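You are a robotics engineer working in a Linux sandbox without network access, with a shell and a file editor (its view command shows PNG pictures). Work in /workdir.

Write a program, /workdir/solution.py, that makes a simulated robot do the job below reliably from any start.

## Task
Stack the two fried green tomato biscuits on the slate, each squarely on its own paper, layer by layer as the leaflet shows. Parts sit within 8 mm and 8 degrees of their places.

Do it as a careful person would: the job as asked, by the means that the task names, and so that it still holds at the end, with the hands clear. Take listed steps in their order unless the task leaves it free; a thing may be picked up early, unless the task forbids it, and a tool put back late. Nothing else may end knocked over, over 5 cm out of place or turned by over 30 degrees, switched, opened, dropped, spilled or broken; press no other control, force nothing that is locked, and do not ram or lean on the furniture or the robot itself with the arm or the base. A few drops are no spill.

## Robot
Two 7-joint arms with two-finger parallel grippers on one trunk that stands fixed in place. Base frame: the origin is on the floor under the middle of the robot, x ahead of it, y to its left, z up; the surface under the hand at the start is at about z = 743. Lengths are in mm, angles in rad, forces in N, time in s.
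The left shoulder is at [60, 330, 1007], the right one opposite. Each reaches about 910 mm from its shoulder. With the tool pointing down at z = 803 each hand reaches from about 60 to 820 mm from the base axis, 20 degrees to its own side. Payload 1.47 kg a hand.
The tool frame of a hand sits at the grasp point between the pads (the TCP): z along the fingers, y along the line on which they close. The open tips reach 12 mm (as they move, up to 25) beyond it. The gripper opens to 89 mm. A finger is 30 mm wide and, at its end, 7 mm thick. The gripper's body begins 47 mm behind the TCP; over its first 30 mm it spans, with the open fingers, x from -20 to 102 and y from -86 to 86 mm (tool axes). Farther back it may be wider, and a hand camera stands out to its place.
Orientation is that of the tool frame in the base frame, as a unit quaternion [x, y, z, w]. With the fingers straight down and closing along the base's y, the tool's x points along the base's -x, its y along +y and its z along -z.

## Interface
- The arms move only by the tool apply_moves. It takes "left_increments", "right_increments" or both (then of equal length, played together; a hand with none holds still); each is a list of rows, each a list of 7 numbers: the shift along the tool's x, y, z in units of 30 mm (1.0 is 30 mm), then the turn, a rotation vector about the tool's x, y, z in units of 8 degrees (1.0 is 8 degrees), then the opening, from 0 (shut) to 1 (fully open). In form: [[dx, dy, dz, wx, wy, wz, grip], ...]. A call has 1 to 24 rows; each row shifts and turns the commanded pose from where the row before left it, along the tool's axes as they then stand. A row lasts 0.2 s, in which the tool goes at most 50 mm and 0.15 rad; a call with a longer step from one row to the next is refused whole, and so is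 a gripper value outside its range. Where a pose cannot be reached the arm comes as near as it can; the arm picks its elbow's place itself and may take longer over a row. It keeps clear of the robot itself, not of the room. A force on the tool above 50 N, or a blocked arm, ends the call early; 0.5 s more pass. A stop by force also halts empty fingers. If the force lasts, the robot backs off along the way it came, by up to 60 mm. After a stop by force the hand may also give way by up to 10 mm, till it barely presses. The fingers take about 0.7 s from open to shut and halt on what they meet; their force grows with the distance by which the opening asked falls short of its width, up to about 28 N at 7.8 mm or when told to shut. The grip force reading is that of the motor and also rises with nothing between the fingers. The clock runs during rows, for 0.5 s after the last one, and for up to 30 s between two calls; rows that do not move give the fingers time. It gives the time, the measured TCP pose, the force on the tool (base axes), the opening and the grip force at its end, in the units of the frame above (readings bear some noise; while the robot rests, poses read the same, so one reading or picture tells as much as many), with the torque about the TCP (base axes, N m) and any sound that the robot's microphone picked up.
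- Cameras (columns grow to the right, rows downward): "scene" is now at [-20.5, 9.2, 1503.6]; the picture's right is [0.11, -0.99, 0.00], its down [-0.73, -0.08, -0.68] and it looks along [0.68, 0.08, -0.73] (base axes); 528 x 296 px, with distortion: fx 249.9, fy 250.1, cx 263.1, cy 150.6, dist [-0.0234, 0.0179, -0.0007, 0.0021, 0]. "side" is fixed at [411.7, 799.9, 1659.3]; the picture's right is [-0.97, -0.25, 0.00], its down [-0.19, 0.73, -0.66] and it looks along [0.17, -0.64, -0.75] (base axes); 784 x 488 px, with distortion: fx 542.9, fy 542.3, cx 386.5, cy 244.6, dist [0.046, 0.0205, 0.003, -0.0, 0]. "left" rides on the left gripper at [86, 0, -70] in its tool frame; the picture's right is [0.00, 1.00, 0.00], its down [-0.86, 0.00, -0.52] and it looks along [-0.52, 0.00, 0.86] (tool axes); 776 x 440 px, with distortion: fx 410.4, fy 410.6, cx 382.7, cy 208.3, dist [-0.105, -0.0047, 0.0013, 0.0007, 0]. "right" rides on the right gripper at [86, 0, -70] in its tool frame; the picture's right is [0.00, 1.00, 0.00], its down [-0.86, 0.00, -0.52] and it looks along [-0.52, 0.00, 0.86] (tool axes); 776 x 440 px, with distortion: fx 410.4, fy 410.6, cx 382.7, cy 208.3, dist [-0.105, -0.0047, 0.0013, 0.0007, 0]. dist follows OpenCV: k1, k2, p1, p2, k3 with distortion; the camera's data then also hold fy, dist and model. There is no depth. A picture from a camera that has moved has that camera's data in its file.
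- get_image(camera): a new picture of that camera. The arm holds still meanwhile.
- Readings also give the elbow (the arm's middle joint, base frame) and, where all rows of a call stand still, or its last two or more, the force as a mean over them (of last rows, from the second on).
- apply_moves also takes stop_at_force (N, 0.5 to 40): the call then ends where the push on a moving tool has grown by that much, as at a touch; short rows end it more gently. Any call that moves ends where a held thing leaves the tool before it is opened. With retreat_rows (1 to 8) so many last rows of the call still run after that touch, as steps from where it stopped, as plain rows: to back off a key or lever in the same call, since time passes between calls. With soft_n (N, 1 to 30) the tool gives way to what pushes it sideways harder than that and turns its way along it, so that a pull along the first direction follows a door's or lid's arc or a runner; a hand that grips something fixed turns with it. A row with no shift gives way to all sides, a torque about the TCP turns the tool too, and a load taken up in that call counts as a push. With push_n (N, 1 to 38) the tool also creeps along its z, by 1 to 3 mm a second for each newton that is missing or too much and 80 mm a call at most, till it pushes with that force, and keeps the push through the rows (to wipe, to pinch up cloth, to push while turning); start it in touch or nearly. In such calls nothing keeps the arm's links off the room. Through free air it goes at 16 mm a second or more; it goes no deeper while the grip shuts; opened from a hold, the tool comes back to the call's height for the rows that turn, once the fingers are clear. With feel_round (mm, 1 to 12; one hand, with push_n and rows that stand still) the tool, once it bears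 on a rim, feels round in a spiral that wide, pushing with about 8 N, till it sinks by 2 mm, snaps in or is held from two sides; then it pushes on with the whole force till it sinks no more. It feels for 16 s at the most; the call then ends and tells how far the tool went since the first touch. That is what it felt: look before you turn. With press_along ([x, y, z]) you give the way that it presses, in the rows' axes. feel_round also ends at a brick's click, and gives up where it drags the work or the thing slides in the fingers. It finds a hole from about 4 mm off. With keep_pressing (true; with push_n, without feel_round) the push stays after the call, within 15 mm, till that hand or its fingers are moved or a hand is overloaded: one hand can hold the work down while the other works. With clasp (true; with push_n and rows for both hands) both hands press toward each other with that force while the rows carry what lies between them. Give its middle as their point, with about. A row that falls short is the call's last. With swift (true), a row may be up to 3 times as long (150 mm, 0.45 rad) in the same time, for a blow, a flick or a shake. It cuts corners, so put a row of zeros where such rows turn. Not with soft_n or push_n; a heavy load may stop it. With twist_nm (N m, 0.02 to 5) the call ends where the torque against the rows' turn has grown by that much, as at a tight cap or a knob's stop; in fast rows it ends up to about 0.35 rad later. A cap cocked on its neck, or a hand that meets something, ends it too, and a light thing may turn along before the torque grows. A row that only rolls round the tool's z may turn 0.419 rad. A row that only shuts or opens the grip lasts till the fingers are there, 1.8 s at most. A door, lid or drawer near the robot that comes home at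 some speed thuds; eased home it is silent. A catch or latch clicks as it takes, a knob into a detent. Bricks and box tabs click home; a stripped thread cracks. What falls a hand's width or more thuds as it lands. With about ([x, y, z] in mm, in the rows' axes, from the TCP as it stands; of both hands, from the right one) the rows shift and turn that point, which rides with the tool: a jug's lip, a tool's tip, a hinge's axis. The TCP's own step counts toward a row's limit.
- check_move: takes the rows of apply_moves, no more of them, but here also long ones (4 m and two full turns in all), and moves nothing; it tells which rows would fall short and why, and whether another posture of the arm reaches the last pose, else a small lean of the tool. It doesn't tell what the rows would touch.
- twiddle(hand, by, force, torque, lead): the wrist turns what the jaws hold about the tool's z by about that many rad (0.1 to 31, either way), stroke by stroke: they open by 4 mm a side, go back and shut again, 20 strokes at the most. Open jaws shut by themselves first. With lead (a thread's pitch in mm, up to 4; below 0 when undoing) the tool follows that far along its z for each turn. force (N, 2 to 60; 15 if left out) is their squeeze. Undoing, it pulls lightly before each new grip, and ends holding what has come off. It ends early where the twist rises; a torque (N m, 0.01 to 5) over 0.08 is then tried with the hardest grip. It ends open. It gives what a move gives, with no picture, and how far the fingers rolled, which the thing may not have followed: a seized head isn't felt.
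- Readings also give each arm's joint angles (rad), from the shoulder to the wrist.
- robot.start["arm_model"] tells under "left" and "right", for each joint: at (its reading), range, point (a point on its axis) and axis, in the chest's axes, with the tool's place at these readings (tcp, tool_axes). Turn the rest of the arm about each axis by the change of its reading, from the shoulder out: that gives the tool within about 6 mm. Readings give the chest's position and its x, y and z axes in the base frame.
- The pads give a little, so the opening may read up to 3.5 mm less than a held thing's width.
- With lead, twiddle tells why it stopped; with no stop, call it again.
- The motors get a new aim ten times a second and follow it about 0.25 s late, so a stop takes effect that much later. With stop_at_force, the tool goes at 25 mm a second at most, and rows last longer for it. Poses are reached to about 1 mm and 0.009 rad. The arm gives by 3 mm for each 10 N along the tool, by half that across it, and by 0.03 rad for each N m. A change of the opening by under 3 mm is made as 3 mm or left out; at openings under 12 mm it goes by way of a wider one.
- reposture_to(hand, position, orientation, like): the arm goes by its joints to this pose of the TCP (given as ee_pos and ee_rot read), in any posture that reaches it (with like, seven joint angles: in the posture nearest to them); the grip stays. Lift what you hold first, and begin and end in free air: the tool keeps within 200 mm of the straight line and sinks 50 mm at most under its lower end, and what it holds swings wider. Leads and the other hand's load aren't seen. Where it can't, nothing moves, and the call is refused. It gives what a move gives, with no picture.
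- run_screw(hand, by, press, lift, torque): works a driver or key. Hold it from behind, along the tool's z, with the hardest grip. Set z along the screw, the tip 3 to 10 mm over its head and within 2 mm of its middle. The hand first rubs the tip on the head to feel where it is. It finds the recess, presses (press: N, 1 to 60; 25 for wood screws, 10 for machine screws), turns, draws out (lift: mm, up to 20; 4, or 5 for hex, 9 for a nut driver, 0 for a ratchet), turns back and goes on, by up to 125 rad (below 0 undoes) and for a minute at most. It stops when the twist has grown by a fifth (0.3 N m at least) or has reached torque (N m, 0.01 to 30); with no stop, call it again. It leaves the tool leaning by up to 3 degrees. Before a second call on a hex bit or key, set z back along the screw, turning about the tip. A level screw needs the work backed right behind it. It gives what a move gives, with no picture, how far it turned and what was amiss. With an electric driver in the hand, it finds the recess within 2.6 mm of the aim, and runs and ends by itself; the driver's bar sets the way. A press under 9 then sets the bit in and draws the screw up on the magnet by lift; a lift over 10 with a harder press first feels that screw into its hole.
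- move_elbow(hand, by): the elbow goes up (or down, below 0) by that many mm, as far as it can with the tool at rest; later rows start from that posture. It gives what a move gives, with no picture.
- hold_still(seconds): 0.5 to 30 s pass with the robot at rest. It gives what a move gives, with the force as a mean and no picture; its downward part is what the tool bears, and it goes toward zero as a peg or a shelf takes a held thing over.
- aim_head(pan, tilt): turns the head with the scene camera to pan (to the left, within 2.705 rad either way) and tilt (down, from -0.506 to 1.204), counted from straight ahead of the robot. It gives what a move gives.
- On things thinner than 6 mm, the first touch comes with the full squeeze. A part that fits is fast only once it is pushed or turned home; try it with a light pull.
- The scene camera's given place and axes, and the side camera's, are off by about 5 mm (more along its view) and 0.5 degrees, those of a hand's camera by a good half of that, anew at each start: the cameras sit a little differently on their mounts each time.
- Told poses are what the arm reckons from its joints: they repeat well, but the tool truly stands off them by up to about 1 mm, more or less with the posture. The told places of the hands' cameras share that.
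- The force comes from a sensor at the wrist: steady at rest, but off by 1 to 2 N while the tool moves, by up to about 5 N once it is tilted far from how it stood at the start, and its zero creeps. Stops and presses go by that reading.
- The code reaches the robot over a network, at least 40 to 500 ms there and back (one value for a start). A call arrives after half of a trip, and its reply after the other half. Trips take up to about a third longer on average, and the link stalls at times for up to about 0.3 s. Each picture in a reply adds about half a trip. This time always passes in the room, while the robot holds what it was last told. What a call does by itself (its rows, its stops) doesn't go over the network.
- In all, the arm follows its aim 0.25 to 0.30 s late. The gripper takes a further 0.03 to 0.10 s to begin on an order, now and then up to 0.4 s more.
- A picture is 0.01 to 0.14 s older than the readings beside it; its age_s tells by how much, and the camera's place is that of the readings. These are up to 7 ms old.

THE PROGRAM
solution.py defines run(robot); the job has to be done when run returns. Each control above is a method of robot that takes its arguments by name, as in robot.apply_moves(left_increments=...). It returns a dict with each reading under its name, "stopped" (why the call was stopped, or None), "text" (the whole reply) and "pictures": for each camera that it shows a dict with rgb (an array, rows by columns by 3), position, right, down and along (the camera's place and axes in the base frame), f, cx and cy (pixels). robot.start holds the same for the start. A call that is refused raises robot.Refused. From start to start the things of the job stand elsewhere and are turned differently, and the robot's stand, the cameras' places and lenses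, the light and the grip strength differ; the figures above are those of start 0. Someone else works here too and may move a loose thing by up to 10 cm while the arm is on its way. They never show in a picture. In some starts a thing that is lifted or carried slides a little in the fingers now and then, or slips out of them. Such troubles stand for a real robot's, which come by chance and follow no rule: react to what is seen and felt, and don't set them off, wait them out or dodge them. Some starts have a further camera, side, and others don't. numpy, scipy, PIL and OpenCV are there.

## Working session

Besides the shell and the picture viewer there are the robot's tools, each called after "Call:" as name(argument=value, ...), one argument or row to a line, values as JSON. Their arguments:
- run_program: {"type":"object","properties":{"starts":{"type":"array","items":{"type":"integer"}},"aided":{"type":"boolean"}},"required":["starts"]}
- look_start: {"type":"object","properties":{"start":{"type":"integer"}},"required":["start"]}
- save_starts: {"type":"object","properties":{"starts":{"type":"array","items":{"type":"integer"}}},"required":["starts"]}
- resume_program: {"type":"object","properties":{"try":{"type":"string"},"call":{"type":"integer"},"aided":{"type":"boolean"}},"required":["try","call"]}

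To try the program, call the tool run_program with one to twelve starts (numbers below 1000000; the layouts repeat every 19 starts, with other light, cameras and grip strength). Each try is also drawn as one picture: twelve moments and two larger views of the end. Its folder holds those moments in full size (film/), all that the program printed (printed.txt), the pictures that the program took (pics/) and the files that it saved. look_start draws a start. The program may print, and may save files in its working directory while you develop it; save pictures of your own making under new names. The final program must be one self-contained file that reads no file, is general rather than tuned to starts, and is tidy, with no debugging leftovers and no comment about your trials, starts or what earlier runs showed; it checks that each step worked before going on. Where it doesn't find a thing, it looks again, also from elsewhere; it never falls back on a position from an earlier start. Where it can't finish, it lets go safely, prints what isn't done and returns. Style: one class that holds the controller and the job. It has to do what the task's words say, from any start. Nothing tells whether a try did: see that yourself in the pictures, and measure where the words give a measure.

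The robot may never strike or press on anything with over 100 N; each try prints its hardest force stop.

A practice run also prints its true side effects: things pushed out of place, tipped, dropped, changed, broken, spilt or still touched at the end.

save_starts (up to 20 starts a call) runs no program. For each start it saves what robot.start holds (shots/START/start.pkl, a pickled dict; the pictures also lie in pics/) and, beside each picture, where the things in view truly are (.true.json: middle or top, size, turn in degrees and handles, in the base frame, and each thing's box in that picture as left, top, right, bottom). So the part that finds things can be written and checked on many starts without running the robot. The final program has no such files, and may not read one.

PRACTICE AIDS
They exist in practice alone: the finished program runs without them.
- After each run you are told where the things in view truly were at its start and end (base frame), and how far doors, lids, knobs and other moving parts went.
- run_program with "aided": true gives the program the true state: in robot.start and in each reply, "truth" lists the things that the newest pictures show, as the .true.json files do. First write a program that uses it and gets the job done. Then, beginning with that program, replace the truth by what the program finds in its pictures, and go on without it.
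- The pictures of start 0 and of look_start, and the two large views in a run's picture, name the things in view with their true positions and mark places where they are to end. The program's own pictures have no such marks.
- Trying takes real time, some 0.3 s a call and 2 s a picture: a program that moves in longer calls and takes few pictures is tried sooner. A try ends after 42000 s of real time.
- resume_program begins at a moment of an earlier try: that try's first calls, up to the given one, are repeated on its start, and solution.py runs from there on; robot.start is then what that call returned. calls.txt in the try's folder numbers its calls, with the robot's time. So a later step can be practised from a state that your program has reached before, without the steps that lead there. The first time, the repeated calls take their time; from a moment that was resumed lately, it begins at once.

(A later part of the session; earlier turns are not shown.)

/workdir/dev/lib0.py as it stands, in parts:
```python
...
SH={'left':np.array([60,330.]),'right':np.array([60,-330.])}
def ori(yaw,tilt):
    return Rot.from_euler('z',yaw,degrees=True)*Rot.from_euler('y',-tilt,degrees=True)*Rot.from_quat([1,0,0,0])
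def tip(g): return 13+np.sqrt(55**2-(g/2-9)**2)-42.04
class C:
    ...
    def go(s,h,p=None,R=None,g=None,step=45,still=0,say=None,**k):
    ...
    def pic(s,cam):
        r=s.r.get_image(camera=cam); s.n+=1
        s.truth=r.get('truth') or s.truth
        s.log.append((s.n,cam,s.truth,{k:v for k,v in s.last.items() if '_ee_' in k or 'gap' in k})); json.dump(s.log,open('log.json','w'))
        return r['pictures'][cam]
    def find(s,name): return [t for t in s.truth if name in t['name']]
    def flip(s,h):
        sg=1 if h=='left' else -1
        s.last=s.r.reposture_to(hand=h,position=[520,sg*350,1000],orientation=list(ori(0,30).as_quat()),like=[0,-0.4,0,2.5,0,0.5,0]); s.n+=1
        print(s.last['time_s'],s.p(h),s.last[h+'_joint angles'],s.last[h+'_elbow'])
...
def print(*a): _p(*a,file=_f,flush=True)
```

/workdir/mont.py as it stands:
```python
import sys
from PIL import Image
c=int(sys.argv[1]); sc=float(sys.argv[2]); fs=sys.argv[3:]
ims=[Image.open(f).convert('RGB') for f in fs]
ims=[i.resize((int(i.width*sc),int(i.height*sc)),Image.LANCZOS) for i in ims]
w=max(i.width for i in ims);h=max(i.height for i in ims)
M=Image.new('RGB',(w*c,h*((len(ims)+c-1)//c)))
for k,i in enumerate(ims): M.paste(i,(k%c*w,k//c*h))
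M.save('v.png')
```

```bash
cd /workdir; d=$(ls -d runs/* | tail -1); grep -E "==" $d/out.txt
```

```text
== biscuit bottom 1.5 0.3 [(0.5, -0.1, 1.9, -0.1, ''), (1, -0.1, 3.3, 0.1, ''), (1.5, -0.1, 3.2, 0.1, ''), (2, -0.1, 5.4, 0.1, ''), (2.5, -0.1, 7.3, 0.2, ''), (3, -0.1, 9.8, 0.3, '')]
== biscuit bottom 4 0.3 [(0.5, -0.1, 1.0, 0.1, ''), (1, -0.1, 2.3, 0.2, ''), (1.5, -0.1, 3.1, 0.1, ''), (2, -0.1, 5.0, 0.3, ''), (2.5, -0.1, 7.8, 0.1, ''), (3, -0.1, 9.7, 0.2, '')]
== egg 1.5 0.5 [(0.5, 0.4, 1.4, 0.1, ''), (1, 0.4, 0.6, 0.3, ''), (1.5, 0.7, 1.5, 0.1, 'S'), (2, 1.2, 1.9, 0.1, 'S'), (2.5, 1.5, 4.0, 1.0, ''), (3, 1.2, 4.1, 0.3, 'S')]
== egg 4 0.2 [(0.5, 0.4, 0.3, 0.3, ''), (1, 0.7, 1.2, 0.1, ''), (1.5, 0.7, 2.4, 0.3, ''), (2, 1.2, 2.6, 0.4, ''), (2.5, 1.5, 4.3, 0.2, ''), (3, 1.5, 4.3, 0.5, '')]
== biscuit top 1.5 0.2 [(0.5, -0.1, 0.7, 0.0, ''), (1, -0.1, 2.5, 0.1, ''), (1.5, -0.1, 3.9, -0.1, ''), (2, -0.1, 5.2, 0.0, ''), (2.5, -0.1, 7.4, 0.0, ''), (3, -0.1, 10.5, 0.3, '')]
== biscuit top 4 0.8 [(0.5, -0.1, 1.4, 0.5, ''), (1, -0.1, 2.8, 0.5, ''), (1.5, -0.1, 3.4, 0.3, ''), (2, -0.1, 4.6, 0.6, ''), (2.5, -0.1, 8.1, 0.5, ''), (3, -0.1, 10.2, 0.5, '')]
== sausage 1.5 0.9 [(0.5, 0.0, 0.2, 0.6, ''), (1, 0.8, 1.4, 0.8, ''), (1.5, 1.3, 1.3, 0.9, ''), (2, 1.3, 1.5, 1.0, ''), (2.5, 2.1, 3.6, 1.5, ''), (3, 2.1, 3.1, 1.6, '')]
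== sausage 4 0.8 [(0.5, 0.0, 0.5, 0.2, ''), (1, 0.8, 0.7, 0.5, ''), (1.5, 1.3, 1.4, 0.7, ''), (2, 1.3, 2.5, 0.7, ''), (2.5, 2.1, 3.0, 1.2, ''), (3, 2.1, 3.2, 1.3, '')]
== fried 1.5 0.2 [(0.5, 0.3, 0.5, 0.6, ''), (1, 0.6, 1.1, 0.8, ''), (1.5, 1.1, 1.2, 1.0, ''), (2, 1.4, 1.9, 1.2, ''), (2.5, 2.1, 3.0, 1.4, ''), (3, 1.9, 3.0, 1.5, '')]
== fried 4 0.2 [(0.5, 0.3, 0.4, 0.5, ''), (1, 0.6, 0.4, 0.7, ''), (1.5, 1.1, 1.2, 1.0, ''), (2, 1.4, 1.7, 1.1, ''), (2.5, 1.4, 2.6, 0.3, ''), (3, 2.1, 3.6, 1.2, '')]
== fried 1.5 0.5 [(0.5, 0.3, 0.7, 0.1, ''), (1, 1.1, 1.8, 0.6, ''), (1.5, -1.0, 0.1, 0.6, 'S'), (2, 1.9, 1.8, 0.9, ''), (2.5, 2.1, 1.9, 0.9, ''), (3, 2.7, 2.0, 1.3, '')]
== fried 4 -0.3 [(0.5, 0.6, 0.0, 0.5, ''), (1, 0.6, 0.1, 0.6, ''), (1.5, 1.4, 1.0, 0.7, ''), (2, 1.9, 1.1, 0.8, ''), (2.5, 2.1, 2.0, 0.9, ''), (3, 2.1, 1.5, 1.0, '')]
== ripe 1.5 -0.3 [(0.5, 0.7, 0.7, 0.6, ''), (1, 0.9, 1.2, 0.7, ''), (1.5, 1.4, 0.0, 0.5, 'S'), (2, 1.7, 0.5, 0.6, ''), (2.5, 2.5, 1.0, 0.8, ''), (3, 3.0, 0.1, 0.3, 'S')]
== ripe 4 -0.0 [(0.5, 0.9, 0.1, 0.3, ''), (1, 0.9, 0.0, 0.3, ''), (1.5, 2.2, 0.0, 0.3, ''), (2, 2.2, 0.1, 0.2, ''), (2.5, 2.2, 0.1, 0.3, ''), (3, 3.0, 0.0, 0.4, '')]
== pimento 1.5 -0.3 [(0.5, 0.1, 1.9, 0.3, ''), (1, 0.1, 2.5, 0.3, ''), (1.5, 0.1, 2.0, 0.3, 'S'), (2, 0.3, 5.7, 0.4, ''), (2.5, 0.3, 7.1, 0.4, ''), (3, 0.3, 10.0, 0.5, '')]
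== pimento 4 2.1 [(0.5, 0.1, 0.4, 0.4, ''), (1, 0.3, 1.8, 0.4, ''), (1.5, 0.3, 3.1, 0.4, 'S'), (2, 0.3, 6.3, 0.5, ''), (2.5, 0.3, 6.8, 0.8, ''), (3, 1.6, 6.0, 4.0, '')]
== rim 60 3.7
== rim 80 3.8
== rim 83 3.9
== rim 86 5.0
== rim 89 5.0
== rim 92 8.9
== rim 95 11.7
== rim 100 12.5
== rim 104 12.7
== rim 107 12.8
== rim 110 5.0
```

```bash
cd /workdir; cat > dev/e4.py <<'E'
def run(robot):
    c=C(robot)
    T=list(c.truth)
    c.flip('left'); c.flip('right')
    tests=[('right','ripe',0,(3,3,2,4,6,2,10,2)),('right','fried',1,(3,3,4,6,2,10,2)),('right','sausage',0,(3,6,2,52,2)),('left','biscuit top',0,(2,6,2,54,2))]
    for h,name,i,sqs in tests:
        t=[t for t in T if name in t['name']][i]
        x,y,_=t['centre']; D=t['size'][0]; z0=t['foot_top_z'][0]
        tilt=28; R=ori(-3,tilt); a=np.radians(tilt)
        z=z0+2+tip(D)*np.cos(a)+15*np.sin(a)
        c.go(h,[x,y,z+60],R,g=D+16)
        c.go(h,[x,y,z],R,step=8,stop_at_force=4)
        c.pic(h)
        for sq in sqs:
            c.go(h,g=D+5)
            out=[]
            for k in range(3):
                L=c.go(h,g=D-sq,still=3)
                out.append((round(D-L[h+'_finger_gap'],1),L[h+'_gripper_force'],L[h+'_wrist_force'][2],'S' if L['stopped'] else ''))
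            print('==',name,sq,out,[(t['centre'],t['size'],t['tilt']) for t in c.find(name) if abs(t['centre'][0]-x)+abs(t['centre'][1]-y)<30])
            if sq>=10: c.pic(h)
        c.go(h,g=D+16)
        c.pic(h)
        c.go(h,[x,y,z+60],R)
E
cat dev/lib0.py dev/e4.py > solution.py
```

```text
(no output)
```

Call:
run_program(
  starts=[5],
  aided=true,
)

```text
start 5: the program ran to its end; ended at 185 s after 130 calls; force stops 0; side effects: stack pork0 broken; stack lid0 broken; stack tomato1 broken; picture: runs/007_start5/film.png
truly, at the start (base frame, mm): serving slate middle [678.0, 22.0, 749.0], turned 104.0 degrees; biscuit bottom middle [577.0, 321.0, 754.0], turned -91.0 degrees; sausage patty middle [568.0, -275.0, 754.0], turned -91.0 degrees; fried green tomato middle [569.0, -189.0, 754.0], turned -91.0 degrees; pimento cheese round middle [729.0, -191.0, 753.0], turned -91.0 degrees; biscuit top middle [737.0, 319.0, 757.0], turned -91.0 degrees; biscuit bottom middle [576.0, 235.0, 754.0], turned -91.0 degrees; fried green tomato middle [728.0, -277.0, 754.0], turned -91.0 degrees; ripe tomato round middle [649.0, -233.0, 753.0], turned -91.0 degrees; egg round middle [656.0, 277.0, 753.0], turned -91.0 degrees; biscuit top middle [736.0, 233.0, 757.0], turned -91.0 degrees; fillings pan middle [649.0, -233.0, 750.0], turned -91.0 degrees; checked towel middle [606.0, -582.0, 766.0], its own corners [[578.0, -574.0, 744.0], [701.0, -527.0, 744.0], [710.0, -617.0, 744.0], [462.0, -680.0, 745.0]], 23% lying open
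truly, at the end (base frame, mm): serving slate middle [678.0, 22.0, 749.0], turned 104.0 degrees; biscuit bottom middle [577.0, 321.0, 754.0], turned -91.0 degrees; sausage patty middle [570.0, -274.0, 754.0], turned -90.0 degrees; fried green tomato middle [569.0, -189.0, 754.0], turned -91.0 degrees; pimento cheese round middle [729.0, -191.0, 753.0], turned -91.0 degrees; biscuit top middle [-7331.0, 8467.0, -59987.0], turned -90.0 degrees; biscuit bottom middle [576.0, 235.0, 754.0], turned -91.0 degrees; fried green tomato middle [729.0, -278.0, 754.0], turned -91.0 degrees; ripe tomato round middle [650.0, -232.0, 753.0], turned -90.0 degrees; egg round middle [657.0, 277.0, 753.0], turned -91.0 degrees; biscuit top middle [736.0, 233.0, 757.0], turned -91.0 degrees; fillings pan middle [649.0, -233.0, 750.0], turned -91.0 degrees; bread pan middle [657.0, 277.0, 750.0], turned -91.0 degrees; checked towel middle [606.0, -582.0, 766.0], its own corners [[578.0, -574.0, 744.0], [701.0, -527.0, 744.0], [710.0, -617.0, 744.0], [462.0, -680.0, 745.0]], 23% lying open; biscuit leaflet middle [897.0, 18.0, 876.0], turned -91.0 degrees
```

```bash
cd /workdir; d=$(ls -d runs/* | tail -1); grep -E "==" $d/out.txt; python3 mont.py 3 0.6 $(ls $d/pics/*.png | grep -v 000_)
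```

```text
== ripe 3 [(3.0, 0.1, 0.7, 'S'), (2.5, 0.6, 0.6, ''), (2.5, 0.0, 0.5, '')] [([649.0, -232.0, 753.0], [55.0, 55.0, 11.0], 0)]
== ripe 3 [(2.5, 0.5, 0.8, ''), (2.5, 0.4, 0.7, ''), (2.5, 0.8, 0.7, '')] [([649.0, -232.0, 753.0], [55.0, 55.0, 11.0], 0)]
== ripe 2 [(1.7, 0.0, 0.6, ''), (1.7, 0.1, 0.6, ''), (1.7, 0.1, 0.7, '')] [([649.0, -232.0, 753.0], [55.0, 55.0, 11.0], 0)]
== ripe 4 [(3.8, 0.0, 0.8, 'S'), (3.8, 0.1, 0.6, ''), (3.8, 0.0, 0.6, '')] [([649.0, -232.0, 753.0], [55.0, 55.0, 11.0], 0)]
== ripe 6 [(6.1, 0.2, 0.4, 'S'), (5.9, 0.4, 0.5, ''), (5.9, 0.8, 0.4, '')] [([650.0, -232.0, 753.0], [55.0, 55.0, 11.0], 0)]
== ripe 2 [(2.2, 0.1, 0.4, ''), (2.2, 0.0, 0.5, ''), (2.2, 0.1, 0.4, '')] [([650.0, -232.0, 753.0], [55.0, 55.0, 11.0], 0)]
== ripe 10 [(9.5, 0.2, 1.5, 'S'), (9.5, 0.5, 0.5, ''), (9.5, 0.6, 0.3, '')] [([650.0, -232.0, 753.0], [55.0, 55.0, 11.0], 0)]
== ripe 2 [(2.5, 0.0, 0.2, ''), (2.5, 0.1, 0.3, ''), (2.5, 0.1, 0.3, '')] [([650.0, -232.0, 753.0], [55.0, 55.0, 11.0], 0)]
== fried 3 [(2.1, 3.1, 1.4, ''), (2.1, 3.3, 1.5, ''), (2.1, 3.2, 1.6, '')] [([728.0, -278.0, 754.0], [57.0, 57.0, 14.0], 0)]
== fried 3 [(1.9, 2.7, 1.2, ''), (1.9, 2.6, 1.4, ''), (1.9, 3.3, 1.5, '')] [([728.0, -278.0, 754.0], [57.0, 57.0, 14.0], 0)]
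== fried 4 [(2.7, 3.9, 0.5, ''), (2.7, 4.0, 0.6, ''), (2.7, 3.7, 0.6, '')] [([728.0, -278.0, 754.0], [57.0, 57.0, 14.0], 0)]
== fried 6 [(3.7, 8.4, 2.4, ''), (3.7, 8.9, 3.3, ''), (3.7, 8.7, 2.8, '')] [([729.0, -278.0, 754.0], [57.0, 57.0, 14.0], 0)]
== fried 2 [(1.4, 2.2, 0.7, ''), (1.4, 2.5, 0.7, ''), (1.4, 2.3, 0.8, '')] [([729.0, -278.0, 754.0], [57.0, 57.0, 14.0], 0)]
== fried 10 [(6.6, 10.6, 2.9, ''), (6.6, 10.8, 3.2, ''), (6.6, 10.8, 2.7, '')] [([729.0, -278.0, 754.0], [57.0, 57.0, 14.0], 0)]
== fried 2 [(2.7, 0.1, 0.5, ''), (2.7, 0.0, 0.6, ''), (2.7, 0.1, 0.5, '')] [([729.0, -278.0, 754.0], [57.0, 57.0, 14.0], 0)]
== sausage 3 [(2.1, 3.2, 1.1, ''), (2.1, 3.1, 1.3, ''), (2.1, 3.6, 1.4, '')] [([568.0, -274.0, 754.0], [52.0, 52.0, 13.0], 0)]
== sausage 6 [(3.6, 9.4, 2.8, ''), (3.6, 9.3, 3.2, ''), (3.6, 8.8, 3.0, '')] [([568.0, -274.0, 754.0], [52.0, 52.0, 13.0], 0)]
== sausage 2 [(2.1, 3.3, 1.1, ''), (2.1, 3.1, 1.2, ''), (2.1, 2.8, 1.2, '')] [([568.0, -274.0, 754.0], [52.0, 52.0, 13.0], 0)]
== sausage 52 [(15.6, 24.5, 5.2, ''), (20.0, 22.0, 4.5, ''), (20.0, 22.6, 4.8, '')] [([570.0, -274.0, 754.0], [52.0, 52.0, 13.0], 0)]
== sausage 2 [(2.3, 0.0, 0.4, ''), (2.3, 0.0, 0.5, ''), (2.3, 0.1, 0.5, '')] [([570.0, -274.0, 754.0], [52.0, 52.0, 13.0], 0)]
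== biscuit top 2 [(-0.1, 7.0, 0.5, ''), (-0.1, 6.9, 0.6, ''), (-0.1, 7.1, 0.7, '')] [([737.0, 320.0, 757.0], [54.0, 54.0, 20.0], 0)]
== biscuit top 6 [(6.4, 0.1, 0.4, 'S'), (5.9, 0.0, 0.4, ''), (5.9, 0.1, 0.3, '')] []
== biscuit top 2 [(2.0, 0.0, 0.4, ''), (2.0, 0.1, 0.4, ''), (2.0, 0.0, 0.3, '')] []
== biscuit top 54 [(37.6, 28.2, 3.2, ''), (37.6, 28.1, 3.3, ''), (37.6, 28.0, 3.1, '')] []
== biscuit top 2 [(2.5, 0.1, 0.4, ''), (2.5, 0.0, 0.3, ''), (2.5, 0.2, 0.2, '')] []
```

View /workdir/v.png

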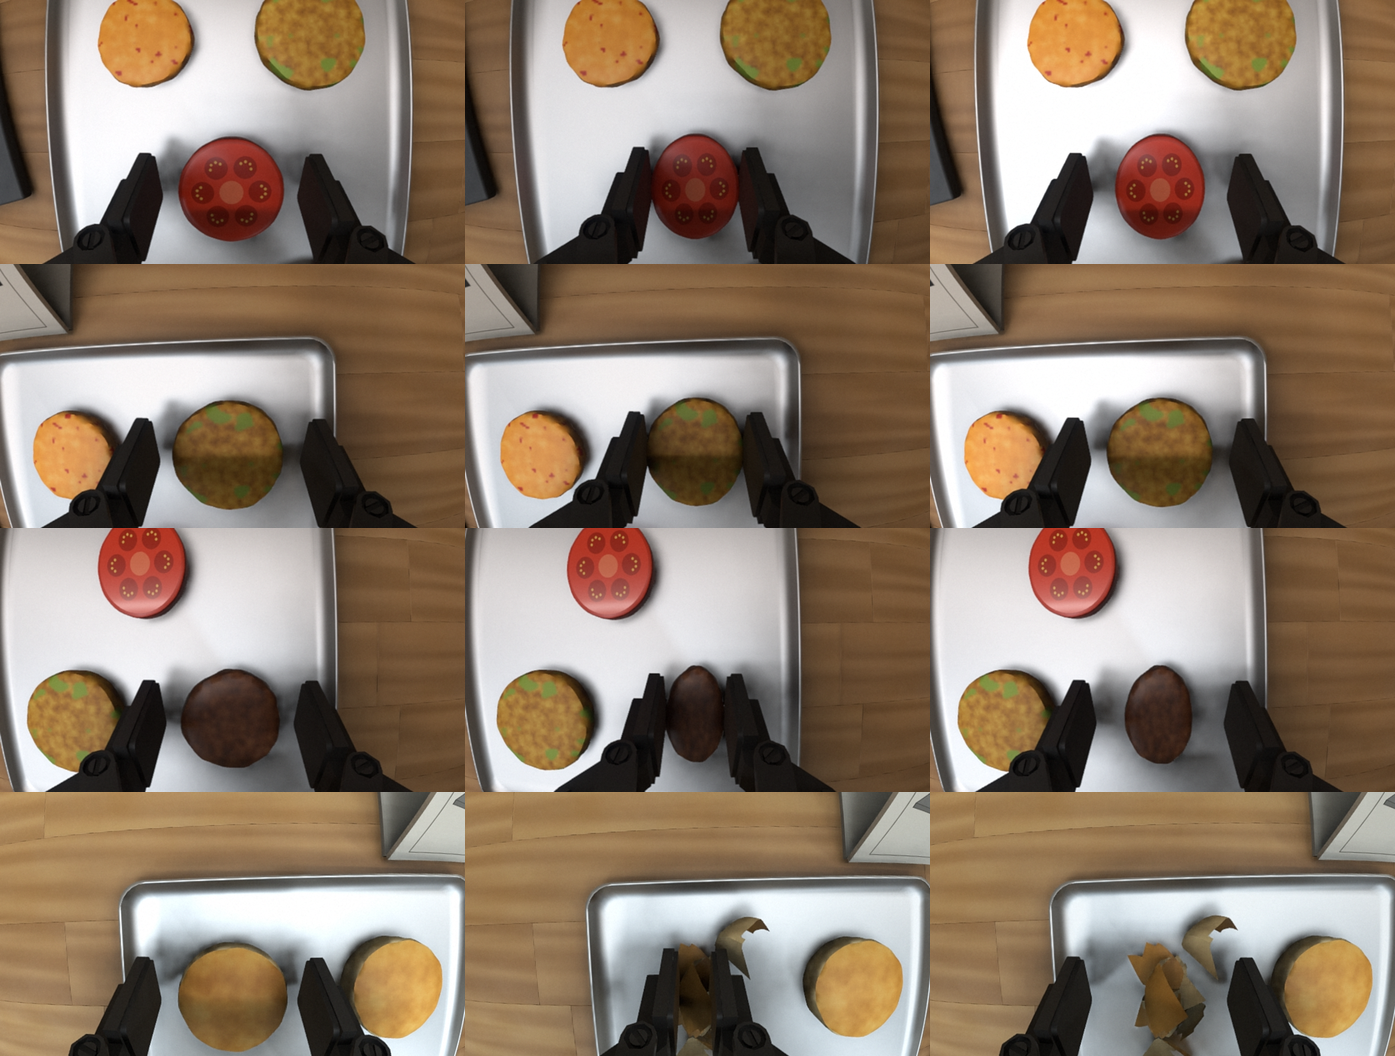

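```bash
cd /workdir; cat > dev/e5.py <<'E'
K={'bottom':('biscuit bottom',54,14,1.3),'top':('biscuit top',54,20,1.3),'egg':('egg',54,12,2.2),'sausage':('sausage',52,13,2.4),'green':('fried',57,14,2.4),'ripe':('ripe',55,11,1.5),'cheese':('pimento',50,11,1.4)}
STEPS=[('bottom','red'),('bottom','blue'),('green','blue'),('sausage','red'),('ripe','blue'),('green','red'),('egg','blue'),('cheese','red'),('top','red'),('top','blue')]
def run(robot):
    c=C(robot)
    c.flip('left'); c.flip('right')
    tilt=30;a=np.radians(tilt)
    def head(h,p): d=np.array(p[:2])-SH[h]; return np.degrees(np.arctan2(d[1],d[0]))
    def u(yaw): return np.array([np.cos(np.radians(yaw)),np.sin(np.radians(yaw))])
    def park(h): c.go(h,[480,400 if h=='left' else -400,1000],ori(0,30))
    def state(tag): print('## ',tag,[(t['name'][:11],[int(v) for v in t['centre']],t['tilt']) for t in c.truth if 'tilt' in t])
    for h,sg in(('left',1),('right',-1)):
        for x,y in((520,330),(700,330),(620,60)):
            c.go(h,[x,sg*y,1020],ori(0,30)); c.pic(h)
        park(h)
    c.pic('scene')
    sl=c.find('slate')[0]; zt=sl['foot_top_z'][0]; H={'red':11,'blue':11}
    known=list(c.truth); prev=None
    def paper(col):
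        sl=c.find('slate')[0]; return np.array(sl['centre'][:2])+u(sl['yaw'])*57*(1 if col=='blue' else -1)
    for kind,col in STEPS:
      name,D,T,sq=K[kind]
      h='left' if kind in('bottom','top','egg') else 'right'
      if prev and prev!=h: park(prev)
      prev=h
      for attempt in range(3):
        sc=np.array(sl['centre'][:2])
        if attempt==0:
            t=[t for t in known if name in t['name']][0]; known.remove(t)
            p=np.array(t['centre'][:2])
        else: p=c.p(h)[:2]
        for k in range(3):
            yaw=head(h,p)*.5
            c.go(h,[*(p-40*u(yaw)),zt+150],ori(yaw,tilt),g=89); c.pic(h)
            t=min(c.find(name),key=lambda t:np.linalg.norm(np.array(t['centre'][:2])-p)); q=np.array(t['centre'][:2])
            if np.linalg.norm(q-p)>3: print('!! moved',kind,p,q,t['tilt'],c.n)
            p=q
            pans=[b for b in c.find(' pan') if np.linalg.norm(np.array(b['centre'][:2])-p)<230]
            if pans:
                b=pans[0]; by=b['yaw']+90; lx=(p-b['centre'][:2])@u(by); ly=(p-b['centre'][:2])@u(by+90)
                yaw=by
                if 52<ly<100: yaw=by-(38 if lx<-95 else 70)
                if 100<ly<148 and lx>-160: yaw=by-70
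            R=ori(yaw,tilt); z0=t['foot_top_z'][0]
            low=lambda g: tip(g)*np.cos(a)+15*np.sin(a)
            c.go(h,[*p,z0+T+12+low(D+14)],R,g=D+14); c.pic(h)
            t=min(c.find(name),key=lambda t:np.linalg.norm(np.array(t['centre'][:2])-p)); q=np.array(t['centre'][:2])
            if np.linalg.norm(q-p)<3: break
            print('!! moved late',kind,p,q,c.n); p=q
        c.go(h,[*p,z0+1.5+low(D-sq)],R,step=5,stop_at_force=3,say='down')
        c.go(h,g=D+3)
        c.go(h,g=D-sq,still=1,say='grip '+kind)
        off=c.p(h)[2]-z0
        zc=zt+max(30,max(H.values())+8)+off
        L=c.go(h,[*p,zc],R,step=10,say='lift')
        tgt=paper(col) if c.find('slate') else sc; yaw=head(h,tgt); R=ori(yaw,tilt)
        def held():
            t=min(c.find(name),key=lambda t:np.linalg.norm(np.array(t['centre'])-c.p(h)))
            d=np.array(t['centre'])-c.p(h); print('   held',kind,d.round(1),round(c.p(h)[2]-t['foot_top_z'][0]-off,1),t['tilt'])
            return d if np.linalg.norm(d)<40 else None
        if not L['stopped']: L=c.go(h,[*(tgt-70*u(yaw)),max(zc,zt+H[col]+95)],R,step=25,say='carry')
        c.pic(h); d=held()
        if d is None: print('!! lost',kind,c.n); state('lost'); continue
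        sl=c.find('slate')[0]
        if np.linalg.norm(sc-sl['centre'][:2])>3: print('!! slate moved',sc,sl,c.n)
        tgt=paper(col)
        L=c.go(h,[*(tgt-d[:2]),zt+H[col]+off+12],R,step=20,say='hover')
        c.pic(h); d=held()
        if d is None: print('!! lost',kind,c.n); state('lost'); continue
        c.go(h,[*(paper(col)-d[:2]),zt+H[col]+off-.5],R,step=3,stop_at_force=3,say='place')
        c.go(h,g=D+14)
        c.go(h,c.p(h)+[0,0,40],step=20)
        c.go(h,[*(tgt-40*u(yaw)),zt+H[col]+140],R,g=89); c.pic(h)
        t=min(c.find(name),key=lambda t:np.linalg.norm(np.array(t['centre'][:2])-tgt))
        print('== placed',kind,(np.array(t['centre'][:2])-paper(col)).round(1),t['foot_top_z'],t['tilt'],zt+H[col])
        H[col]+=T
        break
    park(h); c.pic('scene')
E
cat dev/lib0.py dev/e5.py > solution.py
```

```text
(no output)
```

Call:
run_program(
  starts=[1,12,22],
  aided=true,
)

```text
start 1: the program ran to its end; ended at 290 s after 210 calls; force stops 0; side effects: none; picture: runs/008_start1/film.png
truly, at the start (base frame, mm): serving slate middle [634.0, -96.0, 755.0], turned -106.0 degrees; biscuit bottom middle [534.0, 220.0, 760.0], turned -104.0 degrees; sausage patty middle [515.0, -399.0, 760.0], turned -91.0 degrees; fried green tomato middle [517.0, -313.0, 760.0], turned -91.0 degrees; pimento cheese round middle [677.0, -316.0, 759.0], turned -91.0 degrees; biscuit top middle [718.0, 193.0, 763.0], turned -92.0 degrees; biscuit bottom middle [556.0, 112.0, 760.0], turned -92.0 degrees; fried green tomato middle [675.0, -402.0, 760.0], turned -91.0 degrees; ripe tomato round middle [596.0, -357.0, 759.0], turned -91.0 degrees; egg round middle [637.0, 153.0, 759.0], turned -92.0 degrees; biscuit top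 middle [715.0, 107.0, 763.0], turned -92.0 degrees; bread pan middle [637.0, 153.0, 756.0], turned -92.0 degrees; fillings pan middle [596.0, -357.0, 756.0], turned -91.0 degrees
truly, at the end (base frame, mm): serving slate middle [634.0, -96.0, 755.0], turned -106.0 degrees; biscuit bottom middle [649.0, -42.0, 767.0], turned -96.0 degrees; sausage patty middle [650.0, -42.0, 781.0], turned -64.0 degrees; fried green tomato middle [618.0, -151.0, 781.0], turned -72.0 degrees; pimento cheese round middle [649.0, -41.0, 807.0], turned -64.0 degrees; biscuit top middle [649.0, -42.0, 822.0], turned -122.0 degrees; biscuit bottom middle [619.0, -151.0, 767.0], turned -130.0 degrees; fried green tomato middle [650.0, -41.0, 794.0], turned -64.0 degrees; ripe tomato round middle [515.0, -345.0, 759.0], turned -90.0 degrees; egg round middle [618.0, -150.0, 794.0], turned -131.0 degrees; biscuit top middle [619.0, -151.0, 810.0], turned -131.0 degrees; fillings pan middle [596.0, -357.0, 756.0], turned -91.0 degrees; bread pan middle [637.0, 153.0, 756.0], turned -92.0 degrees; checked towel middle [573.0, -705.0, 771.0], its own corners [[545.0, -696.0, 750.0], [669.0, -652.0, 750.0], [676.0, -742.0, 750.0], [427.0, -801.0, 750.0]], 23% lying open

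start 12: the program ran to its end; ended at 248 s after 192 calls; force stops 0; side effects: none; picture: runs/008_start12/film.png
truly, at the start (base frame, mm): serving slate middle [637.0, 77.0, 741.0], turned -154.0 degrees; biscuit bottom middle [550.0, 372.0, 746.0], turned 104.0 degrees; sausage patty middle [568.0, -232.0, 746.0], turned -80.0 degrees; fried green tomato middle [553.0, -147.0, 746.0], turned -80.0 degrees; pimento cheese round middle [710.0, -119.0, 745.0], turned -80.0 degrees; biscuit top middle [736.0, 360.0, 749.0], turned -89.0 degrees; biscuit bottom middle [578.0, 270.0, 746.0], turned -89.0 degrees; fried green tomato middle [725.0, -204.0, 746.0], turned -80.0 degrees; ripe tomato round middle [639.0, -176.0, 745.0], turned -80.0 degrees; egg round middle [657.0, 315.0, 745.0], turned -89.0 degrees; biscuit top middle [738.0, 274.0, 749.0], turned -89.0 degrees; fillings pan middle [639.0, -176.0, 742.0], turned -80.0 degrees; bread pan middle [657.0, 315.0, 742.0], turned -89.0 degrees
truly, at the end (base frame, mm): serving slate middle [637.0, 77.0, 741.0], turned -154.0 degrees; biscuit bottom middle [688.0, 102.0, 753.0], turned 121.0 degrees; sausage patty middle [687.0, 103.0, 767.0], turned -55.0 degrees; fried green tomato middle [586.0, 52.0, 767.0], turned -54.0 degrees; pimento cheese round middle [689.0, 102.0, 793.0], turned -56.0 degrees; biscuit top middle [689.0, 102.0, 808.0], turned -107.0 degrees; biscuit bottom middle [586.0, 52.0, 753.0], turned -118.0 degrees; fried green tomato middle [689.0, 102.0, 780.0], turned -55.0 degrees; ripe tomato round middle [586.0, 52.0, 780.0], turned -54.0 degrees; egg round middle [586.0, 52.0, 791.0], turned -118.0 degrees; biscuit top middle [586.0, 52.0, 807.0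], turned -118.0 degrees; bread pan middle [657.0, 315.0, 742.0], turned -89.0 degrees; checked towel middle [642.0, -544.0, 757.0], its own corners [[613.0, -537.0, 736.0], [734.0, -486.0, 736.0], [747.0, -576.0, 736.0], [502.0, -649.0, 736.0]], 23% lying open; fillings pan middle [639.0, -176.0, 742.0], turned -80.0 degrees

start 22: the program ran to its end; ended at 292 s after 193 calls; force stops 0; side effects: none; picture: runs/008_start22/film.png
truly, at the start (base frame, mm): serving slate middle [665.0, 97.0, 752.0], turned -84.0 degrees; biscuit bottom middle [574.0, 406.0, 757.0], turned 1.0 degrees; sausage patty middle [609.0, -194.0, 757.0], turned -88.0 degrees; fried green tomato middle [606.0, -108.0, 757.0], turned -88.0 degrees; pimento cheese round middle [766.0, -102.0, 756.0], turned -88.0 degrees; biscuit top middle [729.0, 396.0, 760.0], turned -85.0 degrees; biscuit bottom middle [578.0, 296.0, 757.0], turned -85.0 degrees; fried green tomato middle [769.0, -188.0, 757.0], turned -88.0 degrees; ripe tomato round middle [688.0, -148.0, 756.0], turned -88.0 degrees; egg round middle [654.0, 346.0, 756.0], turned -85.0 degrees; biscuit top middle [737.0, 311.0, 760.0], turned -85.0 degrees
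truly, at the end (base frame, mm): serving slate middle [665.0, 97.0, 752.0], turned -84.0 degrees; biscuit bottom middle [659.0, 153.0, 764.0], turned 49.0 degrees; sausage patty middle [660.0, 154.0, 777.0], turned -51.0 degrees; fried green tomato middle [671.0, 40.0, 778.0], turned -54.0 degrees; pimento cheese round middle [659.0, 153.0, 803.0], turned -51.0 degrees; biscuit top middle [659.0, 154.0, 819.0], turned -106.0 degrees; biscuit bottom middle [671.0, 41.0, 764.0], turned -115.0 degrees; fried green tomato middle [659.0, 153.0, 791.0], turned -51.0 degrees; ripe tomato round middle [670.0, 41.0, 790.0], turned -59.0 degrees; egg round middle [671.0, 41.0, 802.0], turned -116.0 degrees; biscuit top middle [672.0, 40.0, 818.0], turned -111.0 degrees; bread pan middle [654.0, 346.0, 753.0], turned -85.0 degrees; checked towel middle [698.0, -513.0, 768.0], its own corners [[669.0, -508.0, 747.0], [786.0, -448.0, 747.0], [805.0, -537.0, 747.0], [565.0, -627.0, 747.0]], 23% lying open; fillings pan middle [688.0, -148.0, 753.0], turned -88.0 degrees
```

```bash
cd /workdir; for d in $(ls -d runs/* | tail -3); do echo $d; grep -E "==|!!|##|stopped" $d/out.txt | cut -c1-400; done
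```

```text
runs/008_start1
22 down left t 34.1 p [534.4 219.3 786.1] err [ 0.4 -0.7  4.1] 0.24 F [-0.7, -0.5, 0.4] g 68 67.9 0.0 stopped in row 5 (left hand): the force on the tool changed by as much 
== placed bottom [-0.7 -0.8] [760.0, 774.0] 0 760.0
== placed bottom [0.7 0.8] [760.0, 774.0] 0 760.0
59 grip green right t 85.4 p [ 516.2 -312.7  781.2] err [-0.3 -0.1  0.3] 0.14 F [-0.3, 1.5, -0.1] g 54.6 54.9 0.9 stopped in row 2 (right hand): the held thing left the tool; the comma [[-0.49, 1.49, 0.5]]
== placed green [-0.3 -0.2] [774.0, 788.0] 0 774.0
== placed sausage [0.3 0.2] [774.0, 787.0] 0 774.0
93 grip ripe right t 129.6 p [ 595.6 -357.   782.4] err [-0.5  0.3  0.4] 0.0 F [-0.5, 1.2, 0.2] g 53.5 53.5 0.0 stopped in row 2 (right hand): the held thing left the tool; the comma [[-0.7, 1.22, 0.49]]
!! lost ripe 96
##  lost [('serving sla', [634, -96, 755], 0), ('biscuit bot', [649, -42, 767], 0), ('sausage pat', [650, -41, 781], 0), ('fried green', [618, -151, 781], 0), ('pimento che', [677, -316, 759], 0), ('biscuit top', [718, 193, 763], 0), ('biscuit bot', [619, -151, 767], 0), ('fried green', [675, -402, 760], 0), ('ripe tomato', [596, -357, 759], 0), ('egg round', [637, 153, 759], 0), ('biscuit top', [
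!! moved ripe [ 552.  -172.1] [ 596. -357.] 0 98
!! moved late ripe [ 596. -357.] [ 515. -347.] 100
!! lost ripe 110
##  lost [('serving sla', [634, -96, 755], 0), ('biscuit bot', [649, -42, 767], 0), ('sausage pat', [650, -41, 781], 0), ('fried green', [618, -151, 781], 0), ('pimento che', [677, -316, 759], 0), ('biscuit top', [718, 193, 763], 0), ('biscuit bot', [619, -151, 767], 0), ('fried green', [675, -402, 760], 0), ('ripe tomato', [515, -347, 759], 0), ('egg round', [637, 153, 759], 0), ('biscuit top', [
!! moved ripe [ 551.3 -172.4] [ 515. -347.] 0 112
!! lost ripe 120
##  lost [('serving sla', [634, -96, 755], 0), ('biscuit bot', [649, -42, 767], 0), ('sausage pat', [650, -41, 781], 0), ('fried green', [618, -151, 781], 0), ('pimento che', [677, -316, 759], 0), ('biscuit top', [718, 193, 763], 0), ('biscuit bot', [619, -151, 767], 0), ('fried green', [675, -402, 760], 0), ('ripe tomato', [515, -345, 759], 0), ('egg round', [637, 153, 759], 0), ('biscuit top', [
== placed green [0.3 0.2] [787.0, 801.0] 0 787.0
== placed egg [0.7 0.8] [788.0, 800.0] 0 788.0
== placed cheese [-0.7  0.2] [801.0, 812.0] 0 801.0
== placed top [-0.7 -0.8] [812.0, 832.0] 0 812.0
== placed top [ 0.7 -0.2] [800.0, 820.0] 0 800.0
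runs/008_start12
== placed bottom [0.8 1. ] [746.0, 760.0] 0 746.0
== placed bottom [ 0.2 -0. ] [746.0, 760.0] 0 746.0
== placed green [ 0.2 -0. ] [760.0, 774.0] 0 760.0
76 grip sausage right t 97.3 p [ 568.  -232.2  769. ] err [ 0.5 -0.3 -0.2] 0.14 F [0.3, 0.0, 0.7] g 49.6 50.4 2.8 stopped in row 2 (right hand): the held thing left the tool; the comma [[0.13, 0.21, 0.46]]
== placed sausage [-1.2  0. ] [760.0, 773.0] 0 760.0
== placed ripe [ 0.2 -0. ] [774.0, 785.0] 0 774.0
== placed green [0.8 0. ] [773.0, 787.0] 0 773.0
== placed egg [ 0.2 -0. ] [785.0, 797.0] 0 785.0
147 lift right t 190.9 p [ 709.4 -118.3  775.7] err [ -0.6   0.7 -59.2] 0.31 F [0.2, 0.3, 0.0] g 48.6 50.0 3.0 stopped in row 1 (right hand): the held thing left the tool; the comma 
== placed cheese [0.8 0. ] [787.0, 798.0] 0 787.0
== placed top [0.8 0. ] [798.0, 818.0] 0 798.0
== placed top [ 0.2 -0. ] [797.0, 817.0] 0 797.0
runs/008_start22
== placed bottom [-0.  -0.7] [757.0, 771.0] 0 757.0
== placed bottom [0.  0.7] [757.0, 771.0] 0 757.0
65 place right t 100.2 p [671.4  40.2 801.5] err [ 0.4 -0.1  2.4] 0.15 F [0.3, -0.4, 0.5] g 54.6 54.8 2.6 stopped in row 5 (right hand): the force on the tool changed by as muc 
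== placed green [ 0.  -0.3] [771.0, 785.0] 0 771.0
== placed sausage [1.  0.3] [771.0, 784.0] 0 771.0
== placed ripe [0.  0.7] [785.0, 796.0] 0 785.0
== placed green [-0.  -0.7] [784.0, 798.0] 0 784.0
== placed egg [0.  0.7] [796.0, 808.0] 0 796.0
== placed cheese [-0.  -0.7] [798.0, 809.0] 0 798.0
170 place left t 258.8 p [658.3 153.3 837.2] err [-0.4 -0.9  0.2] 0.31 F [0.0, 0.0, 0.4] g 52.7 54.0 3.4 stopped in row 4 (left hand): the force on the tool changed by as much 
== placed top [-0.   0.3] [809.0, 829.0] 0 809.0
== placed top [ 1.  -0.3] [808.0, 828.0] 0 808.0
```

```bash
cd /workdir; grep -h "grip ripe" runs/008*/out.txt | cut -c1-130; cat > dev/e6.py <<'E'
def run(robot):
    c=C(robot)
    T=list(c.truth)
    h='right'
    if c.p('left')[1]<300: c.flip('left')
    c.flip('right')
    name='ripe'
    t=c.find(name)[0]
    x,y,_=t['centre']; D=55; z0=t['foot_top_z'][0]
    tilt=30; R=ori(t['yaw']+90,tilt); a=np.radians(tilt)
    z=z0+1.5+tip(D)*np.cos(a)+15*np.sin(a)
    c.go(h,[x,y,z+60],R,g=D+16)
    c.go(h,[x,y,z],R,step=8,stop_at_force=4)
    c.pic(h)
    out=[]
    for sq in (0.6,0.6,1,1,1,1.5,1.5,1.5,2,2,2,2.5,2.5,2.5,3,3,3,1,2):
        c.go(h,g=D-sq+3.3)
        L=c.go(h,g=D-sq,still=1); s='S' if L['stopped'] else ''
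        L=c.go(h,[x,y,z+15],R,step=5); s+='s' if L['stopped'] else ''
        if L['stopped']: L=c.go(h,[x,y,z+15],R,step=5)
        t=c.find(name)[0]
        out.append(f"{sq}:{D-L[h+'_finger_gap']:.1f}/{L[h+'_gripper_force']}{s}/{t['foot_top_z'][0]-z0:.0f}")
        c.go(h,[x,y,z],R,step=5)
        c.go(h,g=D+10)
    c.go(h,g=D+16,still=10)
    print('==',' '.join(out))
    c.pic(h)
E
cat dev/lib0.py dev/e6.py > solution.py
```

```text
93 grip ripe right t 129.6 p [ 595.6 -357.   782.4] err [-0.5  0.3  0.4] 0.0 F [-0.5, 1.2, 0.2] g 53.5 53.5 0.0 stopped in row 2 (
107 grip ripe right t 146.2 p [ 514.5 -346.6  782.8] err [0.1 0.  0. ] 0.0 F [-0.3, 1.3, 0.1] g 53.5 53.5 0.2  [[-0.28, 1.32, 0.18
117 grip ripe right t 158.5 p [ 515.1 -345.4  782.4] err [0. 0. 0.] 0.0 F [-0.5, 1.3, 0.3] g 53.5 53.5 0.2  [[-0.44, 1.34, 0.1]]
93 grip ripe right t 117.3 p [ 638.8 -176.9  768.5] err [-0.1  0.1  0.2] 0.0 F [-0.1, 0.3, 0.6] g 53.5 53.6 0.8  [[-0.02, 0.31, 0.
93 grip ripe right t 137.7 p [ 688.  -147.9  778.9] err [-0.1  0.   0.1] 0.11 F [-0.4, 0.1, 0.0] g 53.5 53.5 1.2  [[-0.33, -0.08, 
```

Call:
run_program(
  starts=[1,0,5,7],
  aided=true,
)

```text
start 1: the program ran to its end; ended at 137 s after 103 calls; force stops 0; side effects: stack tomato1 broken; picture: runs/009_start1/film.png
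truly, at the start (base frame, mm): serving slate middle [634.0, -96.0, 755.0], turned -106.0 degrees; biscuit bottom middle [534.0, 220.0, 760.0], turned -104.0 degrees; sausage patty middle [515.0, -399.0, 760.0], turned -91.0 degrees; fried green tomato middle [517.0, -313.0, 760.0], turned -91.0 degrees; pimento cheese round middle [677.0, -316.0, 759.0], turned -91.0 degrees; biscuit top middle [718.0, 193.0, 763.0], turned -92.0 degrees; biscuit bottom middle [556.0, 112.0, 760.0], turned -92.0 degrees; fried green tomato middle [675.0, -402.0, 760.0], turned -91.0 degrees; ripe tomato round middle [596.0, -357.0, 759.0], turned -91.0 degrees; egg round middle [637.0, 153.0, 759.0], turned -92.0 degrees; biscuit top middle [715.0, 107.0, 763.0], turned -92.0 degrees; bread pan middle [637.0, 153.0, 756.0], turned -92.0 degrees; fillings pan middle [596.0, -357.0, 756.0], turned -91.0 degrees
truly, at the end (base frame, mm): serving slate middle [634.0, -96.0, 755.0], turned -106.0 degrees; biscuit bottom middle [534.0, 220.0, 760.0], turned -104.0 degrees; sausage patty middle [515.0, -399.0, 760.0], turned -91.0 degrees; fried green tomato middle [517.0, -313.0, 760.0], turned -91.0 degrees; pimento cheese round middle [677.0, -316.0, 759.0], turned -91.0 degrees; biscuit top middle [718.0, 193.0, 763.0], turned -92.0 degrees; biscuit bottom middle [556.0, 112.0, 760.0], turned -92.0 degrees; fried green tomato middle [675.0, -402.0, 760.0], turned -91.0 degrees; ripe tomato round middle [597.0, -357.0, 759.0], turned -91.0 degrees; egg round middle [637.0, 153.0, 759.0], turned -92.0 degrees; biscuit top middle [715.0, 107.0, 763.0], turned -92.0 degrees; fillings pan middle [596.0, -357.0, 756.0], turned -91.0 degrees; bread pan middle [637.0, 153.0, 756.0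], turned -92.0 degrees; checked towel middle [573.0, -705.0, 771.0], its own corners [[545.0, -696.0, 750.0], [669.0, -652.0, 750.0], [676.0, -742.0, 750.0], [427.0, -801.0, 750.0]], 23% lying open; biscuit leaflet middle [879.0, -145.0, 882.0], turned -93.0 degrees

start 0: the program ran to its end; ended at 136 s after 101 calls; force stops 0; side effects: stack tomato1 broken; picture: runs/009_start0/film.png
truly, at the start (base frame, mm): serving slate middle [683.0, 39.0, 749.0], turned 134.0 degrees; biscuit bottom middle [638.0, 435.0, 750.0], turned 146.0 degrees; sausage patty middle [592.0, -243.0, 754.0], turned -100.0 degrees; fried green tomato middle [606.0, -158.0, 754.0], turned -100.0 degrees; pimento cheese round middle [764.0, -185.0, 753.0], turned -100.0 degrees; biscuit top middle [834.0, 311.0, 757.0], turned -95.0 degrees; biscuit bottom middle [666.0, 241.0, 754.0], turned -95.0 degrees; fried green tomato middle [750.0, -270.0, 754.0], turned -100.0 degrees; ripe tomato round middle [678.0, -214.0, 753.0], turned -100.0 degrees; egg round middle [750.0, 276.0, 753.0], turned -95.0 degrees; biscuit top middle [825.0, 226.0, 757.0], turned -95.0 degrees; fillings pan middle [678.0, -214.0, 750.0], turned -100.0 degrees; checked towel middle [631.0, -576.0, 765.0], its own corners [[604.0, -565.0, 744.0], [730.0, -529.0, 744.0], [732.0, -619.0, 744.0], [480.0, -662.0, 744.0]], 23% lying open
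truly, at the end (base frame, mm): serving slate middle [683.0, 39.0, 749.0], turned 134.0 degrees; biscuit bottom middle [638.0, 435.0, 750.0], turned 146.0 degrees; sausage patty middle [592.0, -243.0, 754.0], turned -100.0 degrees; fried green tomato middle [606.0, -158.0, 754.0], turned -100.0 degrees; pimento cheese round middle [764.0, -185.0, 753.0], turned -100.0 degrees; biscuit top middle [834.0, 311.0, 757.0], turned -95.0 degrees; biscuit bottom middle [666.0, 241.0, 754.0], turned -95.0 degrees; fried green tomato middle [750.0, -270.0, 754.0], turned -100.0 degrees; ripe tomato round middle [681.0, -215.0, 753.0], turned -100.0 degrees; egg round middle [750.0, 276.0, 753.0], turned -95.0 degrees; biscuit top middle [825.0, 226.0, 757.0], turned -95.0 degrees; fillings pan middle [678.0, -214.0, 750.0], turned -100.0 degrees; biscuit leaflet middle [977.0, -21.0, 876.0], turned -95.0 degrees; checked towel middle [631.0, -576.0, 765.0], its own corners [[604.0, -565.0, 744.0], [730.0, -529.0, 744.0], [732.0, -619.0, 744.0], [480.0, -662.0, 744.0]], 23% lying open

start 5: the program ran to its end; ended at 125 s after 101 calls; force stops 0; side effects: none; picture: runs/009_start5/film.png
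truly, at the start (base frame, mm): serving slate middle [678.0, 22.0, 749.0], turned 104.0 degrees; biscuit bottom middle [577.0, 321.0, 754.0], turned -91.0 degrees; sausage patty middle [568.0, -275.0, 754.0], turned -91.0 degrees; fried green tomato middle [569.0, -189.0, 754.0], turned -91.0 degrees; pimento cheese round middle [729.0, -191.0, 753.0], turned -91.0 degrees; biscuit top middle [737.0, 319.0, 757.0], turned -91.0 degrees; biscuit bottom middle [576.0, 235.0, 754.0], turned -91.0 degrees; fried green tomato middle [728.0, -277.0, 754.0], turned -91.0 degrees; ripe tomato round middle [649.0, -233.0, 753.0], turned -91.0 degrees; egg round middle [656.0, 277.0, 753.0], turned -91.0 degrees; biscuit top middle [736.0, 233.0, 757.0], turned -91.0 degrees; fillings pan middle [649.0, -233.0, 750.0], turned -91.0 degrees; checked towel middle [606.0, -582.0, 766.0], its own corners [[578.0, -574.0, 744.0], [701.0, -527.0, 744.0], [710.0, -617.0, 744.0], [462.0, -680.0, 745.0]], 23% lying open
truly, at the end (base frame, mm): serving slate middle [678.0, 22.0, 749.0], turned 104.0 degrees; biscuit bottom middle [577.0, 321.0, 754.0], turned -91.0 degrees; sausage patty middle [568.0, -275.0, 754.0], turned -91.0 degrees; fried green tomato middle [569.0, -189.0, 754.0], turned -91.0 degrees; pimento cheese round middle [729.0, -191.0, 753.0], turned -91.0 degrees; biscuit top middle [737.0, 319.0, 757.0], turned -91.0 degrees; biscuit bottom middle [576.0, 235.0, 754.0], turned -91.0 degrees; fried green tomato middle [750.0, -257.0, 754.0], turned -92.0 degrees; ripe tomato round middle [650.0, -232.0, 753.0], turned -90.0 degrees; egg round middle [656.0, 277.0, 753.0], turned -91.0 degrees; biscuit top middle [736.0, 233.0, 757.0], turned -91.0 degrees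; fillings pan middle [649.0, -233.0, 750.0], turned -91.0 degrees; biscuit leaflet middle [897.0, 18.0, 876.0], turned -91.0 degrees; checked towel middle [606.0, -582.0, 766.0], its own corners [[578.0, -574.0, 744.0], [701.0, -527.0, 744.0], [710.0, -617.0, 744.0], [462.0, -680.0, 745.0]], 23% lying open

start 7: the program ran to its end; ended at 146 s after 103 calls; force stops 0; side effects: none; picture: runs/009_start7/film.png
truly, at the start (base frame, mm): serving slate middle [594.0, 95.0, 742.0], turned 160.0 degrees; biscuit bottom middle [570.0, 406.0, 748.0], turned -90.0 degrees; sausage patty middle [550.0, -187.0, 747.0], turned -86.0 degrees; fried green tomato middle [544.0, -101.0, 748.0], turned -86.0 degrees; pimento cheese round middle [703.0, -90.0, 746.0], turned -86.0 degrees; biscuit top middle [730.0, 404.0, 751.0], turned -90.0 degrees; biscuit bottom middle [569.0, 320.0, 748.0], turned -90.0 degrees; fried green tomato middle [709.0, -176.0, 748.0], turned -86.0 degrees; ripe tomato round middle [626.0, -139.0, 746.0], turned -86.0 degrees; egg round middle [649.0, 362.0, 747.0], turned -90.0 degrees; biscuit top middle [729.0, 318.0, 751.0], turned -90.0 degrees; bread pan middle [649.0, 362.0, 743.0], turned -90.0 degrees; fillings pan middle [626.0, -139.0, 743.0], turned -86.0 degrees
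truly, at the end (base frame, mm): serving slate middle [594.0, 95.0, 742.0], turned 160.0 degrees; biscuit bottom middle [570.0, 406.0, 748.0], turned -90.0 degrees; sausage patty middle [550.0, -187.0, 747.0], turned -86.0 degrees; fried green tomato middle [544.0, -101.0, 748.0], turned -86.0 degrees; pimento cheese round middle [703.0, -90.0, 746.0], turned -86.0 degrees; biscuit top middle [730.0, 404.0, 751.0], turned -90.0 degrees; biscuit bottom middle [569.0, 320.0, 748.0], turned -90.0 degrees; fried green tomato middle [709.0, -176.0, 748.0], turned -86.0 degrees; ripe tomato round middle [627.0, -139.0, 746.0], turned -87.0 degrees; egg round middle [649.0, 362.0, 747.0], turned -90.0 degrees; biscuit top middle [729.0, 318.0, 751.0], turned -90.0 degrees; fillings pan middle [627.0, -139.0, 743.0], turned -86.0 degrees; bread pan middle [649.0, 362.0, 743.0], turned -90.0 degrees; checked towel middle [606.0, -497.0, 759.0], its own corners [[578.0, -489.0, 738.0], [700.0, -442.0, 738.0], [710.0, -532.0, 738.0], [463.0, -597.0, 738.0]], 23% lying open; biscuit leaflet middle [901.0, 110.0, 869.0], turned -91.0 degrees
```

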